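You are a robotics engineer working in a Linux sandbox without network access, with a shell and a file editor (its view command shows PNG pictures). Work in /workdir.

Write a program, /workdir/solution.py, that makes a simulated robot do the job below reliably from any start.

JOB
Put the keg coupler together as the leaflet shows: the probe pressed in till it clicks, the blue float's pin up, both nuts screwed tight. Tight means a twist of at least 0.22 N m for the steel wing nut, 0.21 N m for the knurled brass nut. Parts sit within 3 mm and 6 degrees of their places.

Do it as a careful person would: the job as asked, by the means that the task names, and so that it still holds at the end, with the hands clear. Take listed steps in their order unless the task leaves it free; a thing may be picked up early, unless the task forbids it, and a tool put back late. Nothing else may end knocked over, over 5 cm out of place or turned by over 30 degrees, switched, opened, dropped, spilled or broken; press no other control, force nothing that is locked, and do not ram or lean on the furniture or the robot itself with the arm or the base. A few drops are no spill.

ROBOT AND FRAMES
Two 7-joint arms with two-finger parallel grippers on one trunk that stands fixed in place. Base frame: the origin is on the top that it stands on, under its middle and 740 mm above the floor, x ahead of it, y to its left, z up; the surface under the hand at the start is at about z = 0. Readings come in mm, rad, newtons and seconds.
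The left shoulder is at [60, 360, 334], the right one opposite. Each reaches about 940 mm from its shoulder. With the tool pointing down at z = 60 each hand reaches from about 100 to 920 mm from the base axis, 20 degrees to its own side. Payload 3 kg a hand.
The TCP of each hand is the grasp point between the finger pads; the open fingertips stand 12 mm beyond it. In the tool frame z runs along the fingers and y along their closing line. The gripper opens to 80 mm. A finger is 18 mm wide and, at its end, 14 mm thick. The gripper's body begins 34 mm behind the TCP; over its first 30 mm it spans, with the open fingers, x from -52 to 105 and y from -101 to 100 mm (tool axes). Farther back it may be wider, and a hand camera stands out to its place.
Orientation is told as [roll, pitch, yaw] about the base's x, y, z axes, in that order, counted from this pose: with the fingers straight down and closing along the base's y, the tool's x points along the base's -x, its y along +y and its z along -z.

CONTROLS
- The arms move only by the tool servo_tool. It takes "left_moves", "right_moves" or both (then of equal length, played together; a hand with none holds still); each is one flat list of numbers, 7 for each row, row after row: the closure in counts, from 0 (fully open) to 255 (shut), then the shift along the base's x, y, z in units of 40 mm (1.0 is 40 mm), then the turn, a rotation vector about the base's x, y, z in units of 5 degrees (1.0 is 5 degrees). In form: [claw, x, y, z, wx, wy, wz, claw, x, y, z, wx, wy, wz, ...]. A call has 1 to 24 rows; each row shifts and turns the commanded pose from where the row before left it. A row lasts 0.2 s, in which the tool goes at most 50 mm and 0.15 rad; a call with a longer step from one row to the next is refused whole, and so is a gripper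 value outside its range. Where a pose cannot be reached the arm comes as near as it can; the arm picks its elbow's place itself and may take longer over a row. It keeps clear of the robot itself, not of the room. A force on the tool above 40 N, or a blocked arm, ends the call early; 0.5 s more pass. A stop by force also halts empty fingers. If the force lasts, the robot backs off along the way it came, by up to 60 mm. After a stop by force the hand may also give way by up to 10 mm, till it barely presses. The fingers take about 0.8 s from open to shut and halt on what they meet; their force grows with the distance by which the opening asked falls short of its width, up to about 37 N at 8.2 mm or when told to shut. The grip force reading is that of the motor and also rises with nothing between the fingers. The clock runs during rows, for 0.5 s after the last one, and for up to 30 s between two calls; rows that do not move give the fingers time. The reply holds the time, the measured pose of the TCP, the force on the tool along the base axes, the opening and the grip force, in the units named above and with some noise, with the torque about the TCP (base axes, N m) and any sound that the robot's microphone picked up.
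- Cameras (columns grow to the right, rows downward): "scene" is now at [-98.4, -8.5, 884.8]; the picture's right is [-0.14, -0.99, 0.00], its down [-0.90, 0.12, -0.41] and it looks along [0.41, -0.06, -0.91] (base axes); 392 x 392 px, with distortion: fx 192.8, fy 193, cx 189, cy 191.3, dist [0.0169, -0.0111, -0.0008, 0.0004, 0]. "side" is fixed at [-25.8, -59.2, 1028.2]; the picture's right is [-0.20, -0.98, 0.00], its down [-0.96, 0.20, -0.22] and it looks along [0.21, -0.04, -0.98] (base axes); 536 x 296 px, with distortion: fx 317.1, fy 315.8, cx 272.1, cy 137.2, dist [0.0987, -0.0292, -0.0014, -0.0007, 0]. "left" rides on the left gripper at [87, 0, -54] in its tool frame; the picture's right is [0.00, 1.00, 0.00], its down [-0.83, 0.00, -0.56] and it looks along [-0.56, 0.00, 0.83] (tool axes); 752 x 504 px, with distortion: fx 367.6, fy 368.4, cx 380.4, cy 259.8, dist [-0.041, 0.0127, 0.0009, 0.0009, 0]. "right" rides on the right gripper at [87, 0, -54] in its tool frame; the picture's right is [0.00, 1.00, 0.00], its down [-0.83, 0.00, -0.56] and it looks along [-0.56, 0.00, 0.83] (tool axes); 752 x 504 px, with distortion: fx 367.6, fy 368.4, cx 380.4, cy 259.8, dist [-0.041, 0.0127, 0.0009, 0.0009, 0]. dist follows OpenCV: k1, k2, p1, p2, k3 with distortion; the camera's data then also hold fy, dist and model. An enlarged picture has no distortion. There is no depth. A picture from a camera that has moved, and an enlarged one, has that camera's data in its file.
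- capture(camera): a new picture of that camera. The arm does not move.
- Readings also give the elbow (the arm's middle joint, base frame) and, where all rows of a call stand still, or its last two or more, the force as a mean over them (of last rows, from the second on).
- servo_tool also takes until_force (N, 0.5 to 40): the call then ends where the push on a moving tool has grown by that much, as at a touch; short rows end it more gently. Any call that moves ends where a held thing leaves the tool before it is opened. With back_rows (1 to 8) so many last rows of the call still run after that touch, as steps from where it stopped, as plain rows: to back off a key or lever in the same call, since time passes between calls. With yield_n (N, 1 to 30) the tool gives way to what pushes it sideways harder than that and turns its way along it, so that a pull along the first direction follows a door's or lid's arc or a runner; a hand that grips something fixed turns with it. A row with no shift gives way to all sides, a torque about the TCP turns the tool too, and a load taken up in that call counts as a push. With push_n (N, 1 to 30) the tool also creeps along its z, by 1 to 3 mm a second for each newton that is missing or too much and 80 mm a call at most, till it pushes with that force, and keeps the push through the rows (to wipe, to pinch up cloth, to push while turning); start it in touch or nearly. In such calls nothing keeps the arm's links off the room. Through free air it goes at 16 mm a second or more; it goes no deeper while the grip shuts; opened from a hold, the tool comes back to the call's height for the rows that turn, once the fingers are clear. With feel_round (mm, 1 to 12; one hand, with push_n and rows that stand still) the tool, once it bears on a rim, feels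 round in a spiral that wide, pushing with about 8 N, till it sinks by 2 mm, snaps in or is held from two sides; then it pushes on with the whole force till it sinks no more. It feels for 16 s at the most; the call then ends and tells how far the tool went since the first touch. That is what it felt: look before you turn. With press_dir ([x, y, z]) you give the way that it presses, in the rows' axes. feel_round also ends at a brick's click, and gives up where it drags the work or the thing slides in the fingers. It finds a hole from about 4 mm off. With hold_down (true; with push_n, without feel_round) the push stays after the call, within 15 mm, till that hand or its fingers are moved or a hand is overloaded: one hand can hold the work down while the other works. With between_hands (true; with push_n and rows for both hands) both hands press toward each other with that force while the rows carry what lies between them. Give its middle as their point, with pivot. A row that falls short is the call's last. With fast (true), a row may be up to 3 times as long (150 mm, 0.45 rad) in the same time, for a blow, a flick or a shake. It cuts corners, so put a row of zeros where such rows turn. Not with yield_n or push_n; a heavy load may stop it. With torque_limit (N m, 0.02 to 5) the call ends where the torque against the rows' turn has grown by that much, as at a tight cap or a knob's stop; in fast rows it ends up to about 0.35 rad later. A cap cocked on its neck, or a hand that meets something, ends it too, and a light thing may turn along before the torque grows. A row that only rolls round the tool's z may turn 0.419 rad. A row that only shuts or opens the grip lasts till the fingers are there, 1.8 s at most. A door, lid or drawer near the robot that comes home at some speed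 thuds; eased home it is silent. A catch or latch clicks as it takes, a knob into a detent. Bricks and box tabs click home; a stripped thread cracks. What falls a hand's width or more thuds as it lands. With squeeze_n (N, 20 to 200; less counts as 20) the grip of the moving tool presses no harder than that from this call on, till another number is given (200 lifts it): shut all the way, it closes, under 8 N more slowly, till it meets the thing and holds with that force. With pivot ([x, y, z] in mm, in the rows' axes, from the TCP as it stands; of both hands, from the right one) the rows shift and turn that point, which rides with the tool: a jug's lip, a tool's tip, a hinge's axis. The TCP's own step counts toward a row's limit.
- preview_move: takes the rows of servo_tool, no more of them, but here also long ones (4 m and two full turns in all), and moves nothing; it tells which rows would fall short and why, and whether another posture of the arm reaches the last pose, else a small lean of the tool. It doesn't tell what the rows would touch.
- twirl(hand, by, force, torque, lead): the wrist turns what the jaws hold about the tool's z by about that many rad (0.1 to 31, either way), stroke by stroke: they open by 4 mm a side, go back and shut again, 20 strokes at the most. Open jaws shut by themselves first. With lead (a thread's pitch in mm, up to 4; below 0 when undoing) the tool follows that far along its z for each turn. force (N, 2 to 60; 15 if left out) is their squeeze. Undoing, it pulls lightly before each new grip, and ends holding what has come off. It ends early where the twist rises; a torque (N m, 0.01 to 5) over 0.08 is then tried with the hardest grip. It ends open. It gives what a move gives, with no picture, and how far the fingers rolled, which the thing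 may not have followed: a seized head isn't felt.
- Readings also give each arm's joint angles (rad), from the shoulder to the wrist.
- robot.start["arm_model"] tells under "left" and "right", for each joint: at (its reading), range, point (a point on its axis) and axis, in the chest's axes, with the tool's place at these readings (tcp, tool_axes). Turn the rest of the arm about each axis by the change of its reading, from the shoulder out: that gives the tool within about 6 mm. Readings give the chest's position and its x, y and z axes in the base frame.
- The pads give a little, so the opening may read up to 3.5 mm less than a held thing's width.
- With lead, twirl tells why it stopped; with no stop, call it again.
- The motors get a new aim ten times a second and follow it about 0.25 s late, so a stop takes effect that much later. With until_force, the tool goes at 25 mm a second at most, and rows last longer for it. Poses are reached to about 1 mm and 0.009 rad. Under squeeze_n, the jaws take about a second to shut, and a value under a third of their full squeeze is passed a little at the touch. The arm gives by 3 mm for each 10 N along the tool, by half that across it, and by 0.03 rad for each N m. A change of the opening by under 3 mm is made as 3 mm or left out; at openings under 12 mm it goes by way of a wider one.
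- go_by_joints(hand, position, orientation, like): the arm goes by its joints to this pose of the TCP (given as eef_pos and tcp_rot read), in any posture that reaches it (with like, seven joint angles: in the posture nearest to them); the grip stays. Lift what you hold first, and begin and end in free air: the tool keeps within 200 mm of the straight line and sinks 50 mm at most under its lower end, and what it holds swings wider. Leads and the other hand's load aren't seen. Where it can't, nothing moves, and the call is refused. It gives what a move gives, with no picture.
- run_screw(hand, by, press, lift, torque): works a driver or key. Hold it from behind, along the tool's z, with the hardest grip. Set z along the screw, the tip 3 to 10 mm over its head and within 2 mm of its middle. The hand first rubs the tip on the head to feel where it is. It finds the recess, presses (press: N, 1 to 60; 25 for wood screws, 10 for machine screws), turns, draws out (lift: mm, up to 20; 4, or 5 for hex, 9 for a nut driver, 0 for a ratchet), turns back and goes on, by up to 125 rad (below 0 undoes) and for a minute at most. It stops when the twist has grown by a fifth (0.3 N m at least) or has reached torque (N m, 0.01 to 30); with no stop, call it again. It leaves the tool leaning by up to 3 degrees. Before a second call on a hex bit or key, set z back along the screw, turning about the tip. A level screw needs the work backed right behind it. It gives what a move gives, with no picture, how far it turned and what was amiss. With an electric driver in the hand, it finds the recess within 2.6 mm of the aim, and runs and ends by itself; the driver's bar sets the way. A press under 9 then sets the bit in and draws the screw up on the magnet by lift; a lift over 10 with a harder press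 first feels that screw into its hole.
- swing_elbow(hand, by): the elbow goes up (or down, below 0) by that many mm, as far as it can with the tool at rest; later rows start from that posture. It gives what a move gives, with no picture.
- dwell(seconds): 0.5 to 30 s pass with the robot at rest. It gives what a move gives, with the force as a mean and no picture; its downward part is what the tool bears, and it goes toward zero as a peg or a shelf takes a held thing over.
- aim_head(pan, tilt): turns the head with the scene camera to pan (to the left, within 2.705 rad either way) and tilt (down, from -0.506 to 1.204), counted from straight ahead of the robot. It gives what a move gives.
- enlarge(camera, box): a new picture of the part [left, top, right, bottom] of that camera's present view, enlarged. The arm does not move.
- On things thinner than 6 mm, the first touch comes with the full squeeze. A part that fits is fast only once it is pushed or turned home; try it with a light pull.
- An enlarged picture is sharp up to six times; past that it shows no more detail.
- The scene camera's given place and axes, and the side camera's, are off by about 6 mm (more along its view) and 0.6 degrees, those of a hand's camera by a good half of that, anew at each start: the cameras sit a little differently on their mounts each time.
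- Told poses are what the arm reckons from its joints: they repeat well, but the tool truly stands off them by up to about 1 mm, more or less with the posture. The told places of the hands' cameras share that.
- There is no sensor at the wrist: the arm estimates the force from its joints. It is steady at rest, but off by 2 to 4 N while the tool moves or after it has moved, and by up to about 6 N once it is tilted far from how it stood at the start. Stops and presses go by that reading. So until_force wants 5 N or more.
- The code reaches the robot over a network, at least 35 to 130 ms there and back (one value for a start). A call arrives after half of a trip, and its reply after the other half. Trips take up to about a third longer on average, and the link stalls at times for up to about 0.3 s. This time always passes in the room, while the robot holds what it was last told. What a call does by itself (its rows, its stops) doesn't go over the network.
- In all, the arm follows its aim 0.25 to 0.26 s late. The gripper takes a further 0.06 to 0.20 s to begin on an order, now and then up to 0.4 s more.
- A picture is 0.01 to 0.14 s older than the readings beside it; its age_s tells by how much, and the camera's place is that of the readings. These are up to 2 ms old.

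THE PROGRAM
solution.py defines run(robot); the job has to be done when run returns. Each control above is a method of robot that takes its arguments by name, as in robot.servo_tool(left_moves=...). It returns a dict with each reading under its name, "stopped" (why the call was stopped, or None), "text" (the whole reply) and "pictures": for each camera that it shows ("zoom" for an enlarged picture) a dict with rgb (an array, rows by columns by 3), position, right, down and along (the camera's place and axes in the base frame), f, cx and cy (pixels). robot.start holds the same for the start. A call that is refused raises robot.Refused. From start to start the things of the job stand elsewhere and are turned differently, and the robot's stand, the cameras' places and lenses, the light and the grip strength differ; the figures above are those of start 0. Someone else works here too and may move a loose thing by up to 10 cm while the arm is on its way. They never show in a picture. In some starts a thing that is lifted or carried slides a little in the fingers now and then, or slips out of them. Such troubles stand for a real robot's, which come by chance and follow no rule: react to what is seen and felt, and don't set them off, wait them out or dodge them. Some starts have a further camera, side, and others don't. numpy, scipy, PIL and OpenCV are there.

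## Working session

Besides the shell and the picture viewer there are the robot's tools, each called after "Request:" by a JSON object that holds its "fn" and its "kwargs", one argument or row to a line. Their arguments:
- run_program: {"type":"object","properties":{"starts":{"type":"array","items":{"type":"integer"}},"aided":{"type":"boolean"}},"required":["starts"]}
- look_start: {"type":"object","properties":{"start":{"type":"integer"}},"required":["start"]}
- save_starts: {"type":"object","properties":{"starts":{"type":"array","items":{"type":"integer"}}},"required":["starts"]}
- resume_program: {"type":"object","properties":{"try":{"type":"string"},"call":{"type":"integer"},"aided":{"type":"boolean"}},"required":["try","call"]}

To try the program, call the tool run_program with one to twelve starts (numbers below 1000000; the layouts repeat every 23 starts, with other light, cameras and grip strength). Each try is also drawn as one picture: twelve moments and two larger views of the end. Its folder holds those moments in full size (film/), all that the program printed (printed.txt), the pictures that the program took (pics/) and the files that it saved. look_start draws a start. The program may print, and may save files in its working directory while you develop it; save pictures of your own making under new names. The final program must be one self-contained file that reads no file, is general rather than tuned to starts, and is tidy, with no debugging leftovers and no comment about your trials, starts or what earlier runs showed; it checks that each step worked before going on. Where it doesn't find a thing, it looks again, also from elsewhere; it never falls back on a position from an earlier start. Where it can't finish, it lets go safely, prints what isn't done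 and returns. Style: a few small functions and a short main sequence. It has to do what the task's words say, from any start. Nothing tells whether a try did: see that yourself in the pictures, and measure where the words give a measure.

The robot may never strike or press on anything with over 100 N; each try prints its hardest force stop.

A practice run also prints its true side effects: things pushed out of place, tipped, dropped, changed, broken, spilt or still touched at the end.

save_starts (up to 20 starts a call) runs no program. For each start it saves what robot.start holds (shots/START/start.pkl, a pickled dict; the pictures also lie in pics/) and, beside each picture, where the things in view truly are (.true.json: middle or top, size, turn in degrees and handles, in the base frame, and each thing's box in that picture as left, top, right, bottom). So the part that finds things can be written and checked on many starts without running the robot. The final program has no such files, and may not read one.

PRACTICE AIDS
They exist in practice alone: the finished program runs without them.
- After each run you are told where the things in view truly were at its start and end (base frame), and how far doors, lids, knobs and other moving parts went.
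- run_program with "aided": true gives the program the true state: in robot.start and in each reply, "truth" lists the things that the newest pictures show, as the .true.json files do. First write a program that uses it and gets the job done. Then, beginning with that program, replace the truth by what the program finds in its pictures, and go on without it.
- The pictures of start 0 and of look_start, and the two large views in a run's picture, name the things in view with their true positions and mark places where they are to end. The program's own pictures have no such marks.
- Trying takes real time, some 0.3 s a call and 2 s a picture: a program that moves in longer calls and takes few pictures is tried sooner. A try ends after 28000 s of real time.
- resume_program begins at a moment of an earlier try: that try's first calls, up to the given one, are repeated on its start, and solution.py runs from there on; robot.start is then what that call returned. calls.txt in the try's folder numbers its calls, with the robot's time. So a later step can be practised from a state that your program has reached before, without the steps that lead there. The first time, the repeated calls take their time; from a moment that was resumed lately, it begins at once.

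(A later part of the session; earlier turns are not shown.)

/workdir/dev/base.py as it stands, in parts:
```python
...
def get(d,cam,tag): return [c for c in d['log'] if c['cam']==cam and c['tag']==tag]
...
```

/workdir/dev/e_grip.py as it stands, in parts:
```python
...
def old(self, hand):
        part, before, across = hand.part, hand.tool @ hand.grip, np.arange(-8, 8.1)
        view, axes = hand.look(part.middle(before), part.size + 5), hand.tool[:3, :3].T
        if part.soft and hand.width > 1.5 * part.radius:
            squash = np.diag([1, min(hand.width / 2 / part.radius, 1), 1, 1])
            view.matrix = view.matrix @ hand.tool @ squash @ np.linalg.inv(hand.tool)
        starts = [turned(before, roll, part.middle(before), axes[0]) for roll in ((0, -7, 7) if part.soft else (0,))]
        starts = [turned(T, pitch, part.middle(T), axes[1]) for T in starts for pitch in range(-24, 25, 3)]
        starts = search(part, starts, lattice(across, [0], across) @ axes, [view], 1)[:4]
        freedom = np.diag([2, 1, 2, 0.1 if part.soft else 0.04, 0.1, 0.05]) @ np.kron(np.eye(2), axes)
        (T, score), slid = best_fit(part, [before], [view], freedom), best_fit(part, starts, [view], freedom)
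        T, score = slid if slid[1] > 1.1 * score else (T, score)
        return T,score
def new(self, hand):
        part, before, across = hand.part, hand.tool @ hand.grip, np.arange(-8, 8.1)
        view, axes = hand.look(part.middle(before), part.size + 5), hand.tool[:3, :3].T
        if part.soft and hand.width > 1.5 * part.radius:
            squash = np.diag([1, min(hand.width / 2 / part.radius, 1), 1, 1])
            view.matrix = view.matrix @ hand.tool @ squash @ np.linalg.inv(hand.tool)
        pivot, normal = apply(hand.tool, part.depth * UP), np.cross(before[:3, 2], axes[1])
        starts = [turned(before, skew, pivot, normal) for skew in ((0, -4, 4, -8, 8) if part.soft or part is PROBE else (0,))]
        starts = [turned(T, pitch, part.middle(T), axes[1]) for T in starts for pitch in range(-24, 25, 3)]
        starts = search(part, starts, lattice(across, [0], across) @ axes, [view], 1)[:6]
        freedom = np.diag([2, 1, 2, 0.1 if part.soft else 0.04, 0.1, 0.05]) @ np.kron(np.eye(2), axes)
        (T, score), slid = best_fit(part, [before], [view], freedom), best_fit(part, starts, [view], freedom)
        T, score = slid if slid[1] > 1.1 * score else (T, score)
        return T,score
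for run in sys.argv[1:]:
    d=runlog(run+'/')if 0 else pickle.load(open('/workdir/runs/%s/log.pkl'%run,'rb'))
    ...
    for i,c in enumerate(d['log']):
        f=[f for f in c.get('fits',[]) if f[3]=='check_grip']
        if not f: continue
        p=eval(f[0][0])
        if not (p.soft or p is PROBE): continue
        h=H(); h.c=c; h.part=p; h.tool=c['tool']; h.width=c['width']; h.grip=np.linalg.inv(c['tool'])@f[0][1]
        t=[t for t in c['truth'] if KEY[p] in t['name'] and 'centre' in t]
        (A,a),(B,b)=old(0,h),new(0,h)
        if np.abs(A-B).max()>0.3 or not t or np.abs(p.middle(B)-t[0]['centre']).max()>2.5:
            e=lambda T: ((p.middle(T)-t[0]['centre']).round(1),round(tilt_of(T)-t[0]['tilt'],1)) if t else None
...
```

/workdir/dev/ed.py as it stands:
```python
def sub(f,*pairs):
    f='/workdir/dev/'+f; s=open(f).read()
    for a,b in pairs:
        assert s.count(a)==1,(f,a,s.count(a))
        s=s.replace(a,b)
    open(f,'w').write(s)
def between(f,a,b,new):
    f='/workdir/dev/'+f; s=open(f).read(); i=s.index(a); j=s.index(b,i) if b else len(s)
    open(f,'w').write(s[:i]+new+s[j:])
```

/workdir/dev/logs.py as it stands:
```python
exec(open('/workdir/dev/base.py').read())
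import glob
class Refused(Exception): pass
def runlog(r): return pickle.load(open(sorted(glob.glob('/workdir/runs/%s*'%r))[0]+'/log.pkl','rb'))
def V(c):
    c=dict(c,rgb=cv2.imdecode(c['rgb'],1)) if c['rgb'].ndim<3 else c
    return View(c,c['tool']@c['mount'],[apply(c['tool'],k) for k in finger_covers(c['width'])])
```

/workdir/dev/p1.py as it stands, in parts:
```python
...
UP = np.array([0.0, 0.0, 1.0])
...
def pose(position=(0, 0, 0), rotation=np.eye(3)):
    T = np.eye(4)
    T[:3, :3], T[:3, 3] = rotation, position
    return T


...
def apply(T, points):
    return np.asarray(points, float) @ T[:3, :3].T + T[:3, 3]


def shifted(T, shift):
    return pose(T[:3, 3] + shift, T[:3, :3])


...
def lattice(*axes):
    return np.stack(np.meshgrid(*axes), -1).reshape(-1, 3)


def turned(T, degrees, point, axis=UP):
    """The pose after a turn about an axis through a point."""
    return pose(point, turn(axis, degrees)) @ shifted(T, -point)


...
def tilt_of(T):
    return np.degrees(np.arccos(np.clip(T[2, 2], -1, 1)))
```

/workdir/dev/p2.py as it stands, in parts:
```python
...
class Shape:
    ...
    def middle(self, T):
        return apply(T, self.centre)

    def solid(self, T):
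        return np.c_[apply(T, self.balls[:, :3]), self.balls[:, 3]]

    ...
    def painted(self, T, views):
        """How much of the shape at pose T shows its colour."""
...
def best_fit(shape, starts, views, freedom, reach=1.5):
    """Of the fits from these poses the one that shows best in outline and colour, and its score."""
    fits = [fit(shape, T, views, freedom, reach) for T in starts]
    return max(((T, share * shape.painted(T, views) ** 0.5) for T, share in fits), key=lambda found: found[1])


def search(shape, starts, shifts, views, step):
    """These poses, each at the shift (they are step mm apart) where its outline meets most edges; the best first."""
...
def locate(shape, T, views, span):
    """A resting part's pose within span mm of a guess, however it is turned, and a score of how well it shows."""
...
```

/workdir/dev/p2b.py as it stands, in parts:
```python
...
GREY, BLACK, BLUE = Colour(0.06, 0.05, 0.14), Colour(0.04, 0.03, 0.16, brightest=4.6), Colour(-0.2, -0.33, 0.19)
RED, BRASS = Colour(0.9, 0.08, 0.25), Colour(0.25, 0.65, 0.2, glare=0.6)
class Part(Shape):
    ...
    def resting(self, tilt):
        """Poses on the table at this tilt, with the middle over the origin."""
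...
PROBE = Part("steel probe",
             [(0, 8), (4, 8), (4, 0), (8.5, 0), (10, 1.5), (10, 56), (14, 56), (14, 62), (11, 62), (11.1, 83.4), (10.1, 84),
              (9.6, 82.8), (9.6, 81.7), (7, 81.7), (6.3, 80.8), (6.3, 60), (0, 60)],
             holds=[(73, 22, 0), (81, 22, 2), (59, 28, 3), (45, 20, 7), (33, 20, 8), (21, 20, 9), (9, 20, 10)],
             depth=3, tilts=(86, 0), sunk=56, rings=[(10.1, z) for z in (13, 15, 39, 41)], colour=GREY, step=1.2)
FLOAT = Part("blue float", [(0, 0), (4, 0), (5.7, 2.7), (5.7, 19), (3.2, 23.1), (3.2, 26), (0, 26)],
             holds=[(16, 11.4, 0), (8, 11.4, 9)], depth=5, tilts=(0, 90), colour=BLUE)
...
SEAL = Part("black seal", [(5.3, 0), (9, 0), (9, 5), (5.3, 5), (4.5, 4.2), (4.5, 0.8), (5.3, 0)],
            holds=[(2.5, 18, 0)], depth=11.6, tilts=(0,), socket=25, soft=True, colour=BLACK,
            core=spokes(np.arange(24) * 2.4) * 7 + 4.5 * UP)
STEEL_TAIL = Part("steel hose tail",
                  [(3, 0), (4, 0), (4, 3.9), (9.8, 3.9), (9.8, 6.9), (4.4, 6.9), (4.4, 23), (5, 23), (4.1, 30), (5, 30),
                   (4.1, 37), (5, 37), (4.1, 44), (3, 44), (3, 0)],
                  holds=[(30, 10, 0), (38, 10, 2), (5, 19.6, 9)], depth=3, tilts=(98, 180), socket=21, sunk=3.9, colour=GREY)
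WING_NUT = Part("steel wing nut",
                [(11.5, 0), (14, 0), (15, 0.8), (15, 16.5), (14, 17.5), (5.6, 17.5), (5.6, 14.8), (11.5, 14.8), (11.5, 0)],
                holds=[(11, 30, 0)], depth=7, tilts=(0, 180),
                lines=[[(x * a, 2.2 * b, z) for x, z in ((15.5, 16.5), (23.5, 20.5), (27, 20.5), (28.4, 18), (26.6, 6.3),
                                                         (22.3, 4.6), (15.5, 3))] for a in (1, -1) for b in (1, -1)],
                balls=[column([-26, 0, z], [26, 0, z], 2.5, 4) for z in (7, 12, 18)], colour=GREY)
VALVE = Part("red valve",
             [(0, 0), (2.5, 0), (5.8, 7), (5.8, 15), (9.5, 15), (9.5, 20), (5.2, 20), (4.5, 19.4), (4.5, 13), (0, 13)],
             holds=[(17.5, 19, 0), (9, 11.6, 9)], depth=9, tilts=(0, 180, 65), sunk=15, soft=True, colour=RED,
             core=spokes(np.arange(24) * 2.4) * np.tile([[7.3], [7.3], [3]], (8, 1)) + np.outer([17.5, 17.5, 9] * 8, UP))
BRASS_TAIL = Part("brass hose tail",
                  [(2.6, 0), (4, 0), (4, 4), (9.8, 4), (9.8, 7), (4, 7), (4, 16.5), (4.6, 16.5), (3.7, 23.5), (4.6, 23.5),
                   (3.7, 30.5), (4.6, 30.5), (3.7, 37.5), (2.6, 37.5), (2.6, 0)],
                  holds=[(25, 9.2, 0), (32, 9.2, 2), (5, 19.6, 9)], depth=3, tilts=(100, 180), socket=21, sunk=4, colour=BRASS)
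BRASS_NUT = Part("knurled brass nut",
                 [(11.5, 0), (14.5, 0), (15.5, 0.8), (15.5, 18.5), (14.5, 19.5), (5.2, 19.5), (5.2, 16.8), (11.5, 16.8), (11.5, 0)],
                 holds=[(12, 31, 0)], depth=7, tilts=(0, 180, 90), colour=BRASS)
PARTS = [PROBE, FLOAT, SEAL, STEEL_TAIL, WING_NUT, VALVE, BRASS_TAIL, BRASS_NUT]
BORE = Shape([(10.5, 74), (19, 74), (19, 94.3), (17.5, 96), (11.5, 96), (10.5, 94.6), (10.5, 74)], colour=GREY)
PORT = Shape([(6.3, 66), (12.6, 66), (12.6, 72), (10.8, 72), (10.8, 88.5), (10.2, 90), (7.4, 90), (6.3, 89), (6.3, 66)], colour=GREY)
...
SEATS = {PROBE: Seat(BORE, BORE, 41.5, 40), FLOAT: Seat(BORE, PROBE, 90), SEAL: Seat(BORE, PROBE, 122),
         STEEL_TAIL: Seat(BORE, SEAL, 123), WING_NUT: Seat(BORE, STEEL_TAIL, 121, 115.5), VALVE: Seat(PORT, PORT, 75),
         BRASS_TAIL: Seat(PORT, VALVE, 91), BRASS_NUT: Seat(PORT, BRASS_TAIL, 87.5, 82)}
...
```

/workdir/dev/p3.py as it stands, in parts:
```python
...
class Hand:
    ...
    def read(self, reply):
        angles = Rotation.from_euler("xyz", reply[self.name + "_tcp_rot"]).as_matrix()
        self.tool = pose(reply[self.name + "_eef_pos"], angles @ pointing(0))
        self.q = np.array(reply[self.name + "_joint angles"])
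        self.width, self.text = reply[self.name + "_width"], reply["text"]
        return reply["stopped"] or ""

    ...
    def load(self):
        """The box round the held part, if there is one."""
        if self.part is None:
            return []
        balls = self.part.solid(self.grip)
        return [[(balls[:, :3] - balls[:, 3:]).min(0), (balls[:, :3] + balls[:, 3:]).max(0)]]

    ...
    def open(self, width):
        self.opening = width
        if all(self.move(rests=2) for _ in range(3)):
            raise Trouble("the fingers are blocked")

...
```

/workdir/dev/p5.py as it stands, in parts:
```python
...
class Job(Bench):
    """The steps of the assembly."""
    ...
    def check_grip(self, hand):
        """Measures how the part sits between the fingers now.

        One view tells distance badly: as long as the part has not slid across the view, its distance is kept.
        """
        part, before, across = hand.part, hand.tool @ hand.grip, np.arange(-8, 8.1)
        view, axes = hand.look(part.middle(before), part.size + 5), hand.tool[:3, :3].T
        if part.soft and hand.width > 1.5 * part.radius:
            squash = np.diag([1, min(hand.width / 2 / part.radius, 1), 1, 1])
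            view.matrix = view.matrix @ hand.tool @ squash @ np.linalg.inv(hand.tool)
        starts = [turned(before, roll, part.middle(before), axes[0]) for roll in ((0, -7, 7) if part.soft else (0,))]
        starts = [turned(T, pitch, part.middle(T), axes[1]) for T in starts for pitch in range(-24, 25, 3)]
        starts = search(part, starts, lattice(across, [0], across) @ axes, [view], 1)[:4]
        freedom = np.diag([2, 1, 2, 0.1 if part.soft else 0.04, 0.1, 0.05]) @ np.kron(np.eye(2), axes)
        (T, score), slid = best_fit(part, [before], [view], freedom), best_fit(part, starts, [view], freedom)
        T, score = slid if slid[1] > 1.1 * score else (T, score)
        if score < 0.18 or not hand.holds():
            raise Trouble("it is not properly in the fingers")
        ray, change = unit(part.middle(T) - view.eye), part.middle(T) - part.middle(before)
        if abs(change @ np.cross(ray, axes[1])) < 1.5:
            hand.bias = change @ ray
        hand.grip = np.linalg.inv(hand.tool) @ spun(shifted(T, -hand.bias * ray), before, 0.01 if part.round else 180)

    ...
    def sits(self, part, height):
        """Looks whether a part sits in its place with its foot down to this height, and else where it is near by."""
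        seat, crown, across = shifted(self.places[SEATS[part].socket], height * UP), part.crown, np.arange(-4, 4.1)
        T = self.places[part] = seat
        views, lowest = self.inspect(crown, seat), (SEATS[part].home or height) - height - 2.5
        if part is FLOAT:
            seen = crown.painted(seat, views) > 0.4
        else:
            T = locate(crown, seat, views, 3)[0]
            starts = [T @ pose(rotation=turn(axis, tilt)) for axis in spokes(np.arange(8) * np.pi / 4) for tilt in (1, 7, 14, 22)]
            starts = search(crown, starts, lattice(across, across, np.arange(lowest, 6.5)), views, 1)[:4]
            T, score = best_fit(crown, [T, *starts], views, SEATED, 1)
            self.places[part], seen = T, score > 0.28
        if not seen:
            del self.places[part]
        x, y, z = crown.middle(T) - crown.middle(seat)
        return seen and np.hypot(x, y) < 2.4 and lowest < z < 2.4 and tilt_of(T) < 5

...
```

View /tmp/m.png

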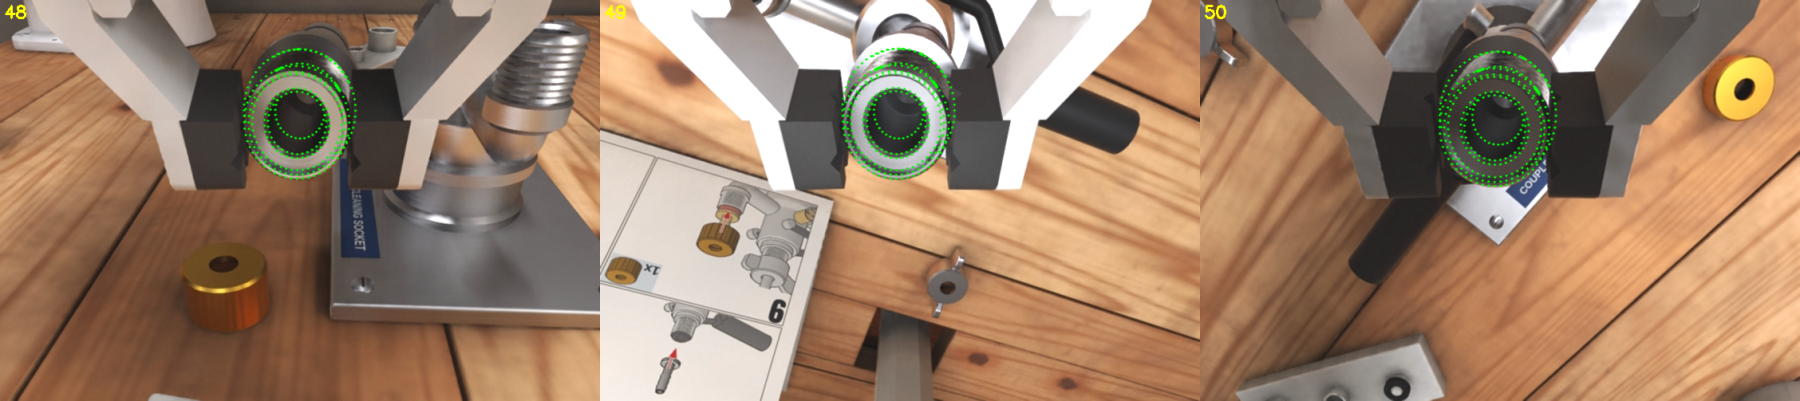

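```bash
cd /workdir/dev; grep -v find_part ../runs/030_start0/notes.txt | cut -c1-200 | sed -n 8,34p; cat > /tmp/e2.py <<'E'
src=open('/workdir/dev/e_grip.py').read(); exec(src[:src.index('for run in')])
d=pickle.load(open('/workdir/runs/030_start0/log.pkl','rb'))
for i in (48,49,50):
    c=d['log'][i]; f=[f for f in c['fits'] if f[3]=='check_grip']; before=f[0][1]; view=V(c); axes=c['tool'][:3,:3].T; part=PROBE
    t=[t for t in c['truth'] if 'probe' in t['name'] and 'centre' in t]
    pivot, normal = apply(c['tool'], part.depth * UP), np.cross(before[:3, 2], axes[1])
    for fr in (0.04,0.1):
      for skew in (0,-4,4,-8,8,-12,12):
        T,s=best_fit(part,[turned(before,skew,pivot,normal)],[view],np.diag([2,1,2,fr,0.1,fr+0.01])@np.kron(np.eye(2),axes))
        print(i,fr,skew,round(s,3),(np.linalg.inv(c['tool'])@T)[:3,2].round(3),(part.middle(T)-t[0]['centre']).round(1) if t else '')
E
OMP_NUM_THREADS=1 python3 /tmp/e2.py
```

```text
[32 c66] RETRY mount PROBE t 120.1
[46 c94] plan take L 18.28 [ 265.  -156.8   25.9][-0.01  0.24 -0.97] w 35.15 t 12.29
[46 c97] REFUSED go_by_joints travel<go<approach it found no way there; nothing moved left [244.04 236.   496.06] [-0.69 -0.15  0.65  2.74  1.23  2.96 -1.16] from [-0.2  -0.14  0.43  2.48  0.77  2.27 
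[48 c105] take loc PROBE [276.1 -72.4  18.3][-0.17 -0.98  0.05] d[-2.1  0.4 -0.9] v2 0.65 p0.90 err[-0.   0.3  0.3] tilt87
[49 c112] grip PROBE L [-80.2   0.   28. ][ 0.95 -0.   -0.32] d[ 0.2 -0.2  0.4] bias 1.77 w 21.8 [0.52, 0.56] err[-3.  -2.4  0.8] tilt87
[49 c112] plan put L 1.6 [328.9 -50.7 129.4][ 0.89  0.33 -0.32] w 31.8 t 0
[50 c119] grip PROBE L [-78.9  -0.9  39. ][ 0.9   0.01 -0.43] d[-0.6 -0.4  6.2] bias 1.77 w 21.7 [0.48, 0.54] err[ 6.4 -1.1 -0. ] tilt5
[50 c119] plan put L 0.61 [330.3 -51.1 132.5][-0.58  0.69 -0.43] w 31.7 t 0
[51 c124] grip PROBE L [-78.4  -1.6  39.9][ 0.9   0.02 -0.44] d[ 0.2 -0.3  0.4] bias 1.2 w 21.7 [0.5, 0.53] err[-2.4  5.5 -0.4] tilt9
[51 c165] TROUBLE it does not go in
[51 c165] insert PROBE entry 96.0 depth 41.5 off [1.2 2. ] foot 97.52 calls 41
[51 c165] RETRY mount PROBE t 287.7
[51 c167] plan lay L 1.66 [483.2 195.   19.4][-0.34 -0.12 -0.93] w 35.7 t 0
[51 c178] plan take L 4.46 [469.6 190.5  20.9][-0.16 -0.06 -0.98] w 36.0 t 0.0
[53 c185] take loc PROBE [396.3 167.2  10.3][0.96 0.28 0.07] d[-3.4 -1.5 -1.6] v2 0.64 p0.91 err[-0.5 -0.2  0.4] tilt86
[54 c192] grip PROBE L [-70.2  -0.5  21.9][ 0.96  0.01 -0.27] d[-0.1 -0.1 -0.1] bias 1.24 w 21.8 [0.66, 0.66] err[1.3 0.6 0.8] tilt86
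[54 c192] plan put L 2.73 [327.5 -50.6 118. ][ 0.95  0.17 -0.27] w 31.8 t 0
[54 c193] POSTURE off 0.28 travel<go<approach
[55 c198] grip PROBE L [-70.2  -0.7  21.7][ 0.96  0.01 -0.26] d[-0.1 -0.1 -0.1] bias 1.39 w 21.8 [0.67, 0.67] err[-0.5 -0.2  0.6] tilt0
[55 c206] insert PROBE entry 96.0 depth 41.5 off [-0.1 -0.3] foot 42.22 calls 8
[57 c217] sits fit PROBE.crown [329.5 -49.9  41.4][ 0.   -0.01  1.  ] d[-0.  0.  0.] v2 0.57 p0.93 err[-0.4 -0.1  0.4] tilt0
[57 c217] STEP press PROBE t 375.8
[57 c219] plan push L 0.04 [329.8 -50.2 140.4][ 0.  0. -1.] w 0 t 0
[57 c224] EVENT move<push<press heard: snap
[59 c232] sits fit PROBE.crown [329.8 -49.9  40.8][ 0. -0.  1.] d[0. 0. 0.] v2 0.58 p0.92 err[-0.1  0.   0.8] tilt0
[59 c232] STEP mount FLOAT t 399.8
[59 c234] plan take R 1.76 [149.  152.9  21.2][ 0.  0. -1.] w 25.4 t 0.0
48 0.04 0 0.526 [ 0.94  0.02 -0.33] [-2.2 -0.5 -0.1]
48 0.04 -4 0.442 [ 0.94 -0.08 -0.32] [-6.  -0.5 -0. ]
48 0.04 4 0.562 [ 0.95  0.08 -0.31] [ 0.1 -1.1  0.7]
48 0.04 -8 0.463 [ 0.94 -0.15 -0.32] [-8.6 -1.4  0.4]
48 0.04 8 0.459 [ 0.94  0.14 -0.32] [ 2.3 -1.5  0.5]
48 0.04 -12 0.348 [ 0.92 -0.22 -0.32] [-11.5  -2.    0.1]
48 0.04 12 0.313 [ 0.93  0.21 -0.31] [ 5.9 -1.7  1. ]
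48 0.1 0 0.527 [ 0.94  0.02 -0.33] [-2.2 -0.5 -0.1]
48 0.1 -4 0.442 [ 0.94 -0.08 -0.32] [-6.1 -0.5 -0. ]
48 0.1 4 0.562 [ 0.95  0.08 -0.31] [ 0.1 -1.1  0.7]
48 0.1 -8 0.463 [ 0.94 -0.15 -0.32] [-8.6 -1.4  0.4]
48 0.1 8 0.501 [ 0.94  0.12 -0.32] [ 1.6 -1.7  0.8]
48 0.1 -12 0.348 [ 0.92 -0.22 -0.32] [-11.5  -2.    0.1]
48 0.1 12 0.315 [ 0.93  0.21 -0.31] [ 5.9 -1.8  1. ]
49 0.04 0 0.52 [ 0.94  0.05 -0.33] [ 1.3 -1.3  1.1]
49 0.04 -4 0.443 [ 0.94 -0.05 -0.34] [ 3.1 -4.9  0.5]
49 0.04 4 0.536 [ 0.95  0.09 -0.31] [ 0.1 -0.4  0.8]
49 0.04 -8 0.411 [ 0.93 -0.13 -0.34] [ 4.4 -7.5  0.9]
49 0.04 8 0.339 [ 0.93  0.16 -0.32] [-0.8  3.2  2.5]
49 0.04 -12 0.33 [ 0.93 -0.2  -0.31] [  4.1 -10.7   1.7]
49 0.04 12 0.31 [ 0.93  0.23 -0.3 ] [-2.6  5.8  2.6]
49 0.1 0 0.524 [ 0.94  0.05 -0.33] [ 1.3 -1.3  1.1]
49 0.1 -4 0.446 [ 0.94 -0.05 -0.33] [ 2.9 -4.8  0.5]
49 0.1 4 0.534 [ 0.95  0.09 -0.31] [ 0.2 -0.3  1.1]
49 0.1 -8 0.41 [ 0.93 -0.13 -0.34] [ 4.3 -7.5  0.9]
49 0.1 8 0.342 [ 0.93  0.16 -0.32] [-0.8  3.2  2.6]
49 0.1 -12 0.329 [ 0.93 -0.2  -0.31] [  4.2 -10.8   1.9]
49 0.1 12 0.31 [ 0.93  0.23 -0.3 ] [-2.5  5.9  2.5]
50 0.04 0 0.513 [ 0.9   0.02 -0.44] [-2.4  5.6 -2. ]
50 0.04 -4 0.459 [ 0.9  -0.06 -0.44] [ 0.1  7.5 -2.1]
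50 0.04 4 0.494 [ 0.89  0.1  -0.45] [-5.   4.  -1.6]
50 0.04 -8 0.448 [ 0.9  -0.14 -0.42] [ 2.9  9.2 -1.2]
50 0.04 8 0.367 [ 0.88  0.16 -0.44] [-7.3  1.6 -1.3]
50 0.04 -12 0.37 [ 0.88 -0.2  -0.44] [ 4.5 11.9 -1.4]
50 0.04 12 0.372 [ 0.87  0.24 -0.43] [-9.5 -0.5 -0.4]
50 0.1 0 0.522 [ 0.9   0.02 -0.44] [-2.4  5.5 -2. ]
50 0.1 -4 0.454 [ 0.9  -0.07 -0.44] [ 0.2  7.6 -2.1]
50 0.1 4 0.491 [ 0.89  0.1  -0.45] [-5.   4.  -1.6]
50 0.1 -8 0.455 [ 0.9  -0.14 -0.42] [ 3.   9.2 -1.2]
50 0.1 8 0.363 [ 0.88  0.16 -0.44] [-7.3  1.6 -1.3]
50 0.1 -12 0.367 [ 0.87 -0.21 -0.44] [ 4.6 12.  -1.4]
50 0.1 12 0.369 [ 0.87  0.24 -0.43] [-9.5 -0.5 -0.4]
```

```bash
cd /workdir/dev; python3 - <<'E'
from ed import *
between('e_grip.py','        starts = [turned(before, skew, pivot','        return T,score\nfor run','''        skewed = [turned(before, skew, pivot, normal) for skew in (0, -4, 4, -8, 8)]
        starts = [turned(T, pitch, part.middle(T), axes[1]) for T in skewed for pitch in range(-24, 25, 3)]
        starts = search(part, starts, lattice(across, [0], across) @ axes, [view], 1)[:4]
        freedom = np.diag([2, 1, 2, 0.1 if part.soft else 0.04, 0.1, 0.05]) @ np.kron(np.eye(2), axes)
        (T, score), slid = best_fit(part, skewed, [view], freedom), best_fit(part, starts, [view], freedom)
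        T, score = slid if slid[1] > 1.1 * score else (T, score)
''')
sub('e_grip.py',('        if not (p.soft or p is PROBE): continue\n',''),('np.abs(A-B).max()>0.3 or','np.abs(p.solid(A)-p.solid(B)).max()>0.7 and abs(A[:3,2]@B[:3,2])<0.9998 or'))
E
export OMP_NUM_THREADS=1; (python3 e_grip.py 030_start{0,1,2,3,6,7} > /tmp/a.txt 2>&1 & python3 e_grip.py 030_start{8,9,10,11,12,13} >/tmp/b.txt 2>&1; wait); cat /tmp/a.txt /tmp/b.txt; cat ../runs/030_*/notes.txt | grep -c " grip "
```

```text
030_start0 48 PROBE 0.53 [-2.2 -0.5 -0.1] -2.0 -> 0.56 [ 0.1 -1.1  0.7] -1.2
030_start0 49 PROBE 0.52 [ 1.3 -1.3  1.1] -1.9 -> 0.54 [ 0.1 -0.4  0.8] 0.1
030_start0 50 PROBE 0.51 [-2.4  5.6 -2. ] -8.1 -> 0.51 [-2.4  5.6 -2. ] -8.1
030_start2 84 VALVE 0.27 [1.2 0.  1.5] -0.4 -> 0.31 [1.8 0.6 1.8] 0.6
030_start7 86 VALVE 0.01 [68.   5.5 62.3] -63.5 -> 0.01 [67.3  5.7 61.8] -61.4
162
```

```bash
cd /workdir/dev; python3 - <<'E'
from ed import *
sub('p5.py',('''        starts = [turned(before, roll, part.middle(before), axes[0]) for roll in ((0, -7, 7) if part.soft else (0,))]
        starts = [turned(T, pitch, part.middle(T), axes[1]) for T in starts for pitch in range(-24, 25, 3)]
''','''        pivot, normal = apply(hand.tool, part.depth * UP), np.cross(before[:3, 2], axes[1])
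        skewed = [turned(before, skew, pivot, normal) for skew in (0, -4, 4, -8, 8)]
        starts = [turned(T, pitch, part.middle(T), axes[1]) for T in skewed for pitch in range(-24, 25, 3)]
'''),('best_fit(part, [before], [view], freedom)','best_fit(part, skewed, [view], freedom)'))
E
cat > e_sits.py <<'E'
exec(open('/workdir/dev/logs.py').read()); exec(open('/workdir/dev/p4.py').read()); exec(open('/workdir/dev/p5.py').read())
N={v:k for k,v in list(globals().items()) if isinstance(v,Part)}
_bf=best_fit
def best_fit(*a):
    global SC
    r=_bf(*a); SC=r[1]; return r
for run in sys.argv[1:]:
    d=pickle.load(open('/workdir/runs/%s/log.pkl'%run,'rb')); log=d['log']
    if 'BORE' not in d['places']: continue
    j=Job.__new__(Job); j.places={BORE:d['places']['BORE'],PORT:d['places']['PORT']}
    groups=[]
    for i,c in enumerate(log):
        f=[f for f in c.get('fits',[]) if f[3] in('sits','find_sockets')]
        if not f: continue
        n=f[0][0].split('.')[0]
        if groups and groups[-1][0]==n and groups[-1][1][-1]==i-1 and len(groups[-1][1])<2: groups[-1][1].append(i)
        else: groups.append((n,[i]))
    nxt={'BORE':PROBE,'PROBE':FLOAT,'FLOAT':SEAL,'SEAL':STEEL_TAIL,'STEEL_TAIL':WING_NUT,'PORT':VALVE,'VALVE':BRASS_TAIL,'BRASS_TAIL':BRASS_NUT}
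    pos=[];neg=[]
    for n,ii in groups:
        views=[V(log[i]) for i in ii]; j.inspect=lambda *a: views
        for p,out in ((globals()[n],pos),(nxt.get(n),neg)):
            if p not in PARTS: continue
            ok=j.sits(p,SEATS[p].height)
            if p is FLOAT: SC=p.crown.painted(shifted(j.places[BORE],90*UP),views)
            out.append('%s%s%d'%(N[p][:2]+N[p].partition('_')[2][:1].lower(),'+' if ok else '?' if p in j.places else '-',SC*100))
    print(run[9:],'POS',*pos,'\n    NEG',*neg,flush=True)
E
export OMP_NUM_THREADS=1; (python3 e_sits.py 030_start{0,1,2,3,6,7} > /tmp/a.txt 2>&1 & python3 e_sits.py 030_start{8,9,10,11,12,13} >/tmp/b.txt 2>&1; wait); cat /tmp/a.txt /tmp/b.txt
```

```text
0 POS PR+56 PR+57 FL+85 SE?54 SE+50 STt+48 WIn+49 WIn+41 VA+59 BRt+51 BRn+55 BRn+49 
    NEG VA-0 PR-12 FL-12 FL-12 SE-21 STt-20 STt-21 WIn-13 BRt-4 BRn-8
1 POS 
    NEG VA-1 PR-11
2 POS PR+55 PR+54 FL+76 SE+55 STt+49 WIn+46 WIn+47 WIn+42 VA+64 BRt+50 BRn+44 BRn+49 BRn+48 
    NEG VA-1 PR-9 FL-12 FL-12 SE-19 STt-24 WIn-13 BRt-6 BRn-9
6 POS PR+50 PR+50 FL+72 SE+53 STt+36 WIn+44 WIn+38 VA+63 BRt+49 BRn+51 BRn+51 
    NEG VA-1 PR-11 FL-11 FL-11 SE-17 STt-20 WIn-14 BRt-6 BRn-8
7 POS PR+53 PR+50 FL+57 SE?55 SE+52 STt+41 WIn+41 WIn+46 VA+68 BRt+45 BRn+52 BRn+43 
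    NEG VA-1 PR-11 FL-11 FL-11 SE-20 STt-23 STt-21 WIn-13 BRt-6 BRn-9
8 POS PR+54 PR+50 FL+78 SE+45 STt+47 WIn+47 WIn+45 VA+57 BRt+45 BRn+52 BRn+46 BRn+52 BRn+38 BRn+48 
    NEG VA-0 PR-11 FL-17 FL-17 SE-22 STt-21 WIn-15 BRt-5 BRn-11
9 POS PR+53 PR+49 FL+79 SE+45 STt+37 WIn+42 WIn+42 VA+61 BRt+46 BRn+49 BRn+41 
    NEG VA-1 PR-12 FL-11 FL-11 SE-21 STt-20 WIn-15 BRt-7 BRn-10
10 POS PR+50 PR+46 FL+73 SE+46 STt+41 WIn+36 WIn+36 VA+57 BRt+45 BRn+50 BRn+51 
    NEG VA-1 PR-11 FL-12 FL-13 SE-21 STt-23 WIn-14 BRt-4 BRn-8
11 POS PR+48 PR+48 FL+74 
    NEG VA-1 PR-11 FL-8 FL-8 SE-17
12 POS PR+53 PR+51 FL+64 SE+54 STt+38 WIn+46 WIn+43 VA+66 BRt+37 BRn+54 BRn+48 
    NEG VA-1 PR-11 FL-11 FL-11 SE-21 STt-24 WIn-14 BRt-6 BRn-10
13 POS PR+53 PR+49 FL+78 SE?51 SE+47 STt+40 WIn+43 WIn+46 VA+58 BRt+47 BRn+56 BRn+47 
    NEG VA-1 PR-12 FL-13 FL-12 SE-19 STt-20 STt-22 WIn-15 BRt-6 BRn-10
```

```bash
cd /workdir/dev; sed -i 's/T, score > 0.28/T, score > FAINT/' p5.py; cat > e_conf.py <<'E'
exec(open('/workdir/dev/logs.py').read()); exec(open('/workdir/dev/p4.py').read())
N={v:k for k,v in list(globals().items()) if isinstance(v,Part)}
for run in sys.argv[1:]:
    d=pickle.load(open('/workdir/runs/%s/log.pkl'%run,'rb')); log=d['log']; seen=set(); out=[]
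    for i,c in enumerate(log[:60]):
        f=[f for f in c.get('fits',[]) if f[3]=='find_part']
        if not f: continue
        n,T,s,_=max(f,key=lambda f:f[2]); A=globals()[n]
        if s<0.38 or n in seen: continue
        seen.add(n); view=V(c); line='%s%d'%(n,100*locate(A,T,[view],3)[1])
        for B in PARTS:
            if B is A or B is PROBE or (B.colour not in (GREY,BRASS,BLACK)) : continue
            spot=A.middle(T)*[1,1,0]
            starts=[shifted(B.resting(t)[0],spot) for t in B.tilts]+([pose(spot+B.socket*UP)] if B.socket else [])
            r=[locate(B,S,[view],8) for S in starts]; S,sc=max(r,key=lambda r:r[1])
            if sc>0.33: line+='(%s t%d %d)'%(N[B],tilt_of(S),sc*100)
        out.append(line)
    print(run[9:],*out,flush=True)
E
export OMP_NUM_THREADS=1; (python3 e_conf.py 030_start{0,1,2,6,7} > /tmp/a.txt 2>&1 & python3 e_conf.py 030_start{8,9,10,11,12,13} >/tmp/b.txt 2>&1; wait); cat /tmp/a.txt /tmp/b.txt
```

```text
0 PROBE45 FLOAT55 SEAL56(STEEL_TAIL t180 42) STEEL_TAIL65 WING_NUT59 VALVE68 BRASS_TAIL61 BRASS_NUT58
1 PROBE59 FLOAT57 SEAL55 STEEL_TAIL58 WING_NUT62 VALVE77 BRASS_TAIL48 BRASS_NUT71
2 PROBE64(STEEL_TAIL t97 33) FLOAT55 SEAL60 STEEL_TAIL71 WING_NUT57 VALVE80 BRASS_TAIL56 BRASS_NUT58
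6 PROBE53(STEEL_TAIL t96 35) FLOAT50 SEAL48 STEEL_TAIL61 WING_NUT55 VALVE67 BRASS_TAIL48 BRASS_NUT60
7 FLOAT64 SEAL60(STEEL_TAIL t180 35) STEEL_TAIL55 WING_NUT57 VALVE74 BRASS_TAIL58 BRASS_NUT55 PROBE66
8 PROBE59 FLOAT56 SEAL57(STEEL_TAIL t180 35) STEEL_TAIL62 WING_NUT63 VALVE64 BRASS_NUT54
9 PROBE59 FLOAT53 SEAL63 STEEL_TAIL65 WING_NUT47 VALVE75 BRASS_TAIL58 BRASS_NUT55
10 PROBE53 FLOAT53 SEAL58(STEEL_TAIL t180 37) STEEL_TAIL66 WING_NUT53 VALVE75 BRASS_TAIL63 BRASS_NUT51
11 PROBE60 FLOAT40 SEAL55(STEEL_TAIL t180 45) STEEL_TAIL57 WING_NUT59 VALVE69 BRASS_TAIL53 BRASS_NUT62
12 PROBE68 FLOAT59 SEAL59(STEEL_TAIL t180 37) STEEL_TAIL58 WING_NUT59 VALVE61 BRASS_TAIL46
13 PROBE49 FLOAT52 SEAL47 STEEL_TAIL55 WING_NUT48 VALVE73 BRASS_TAIL51
```

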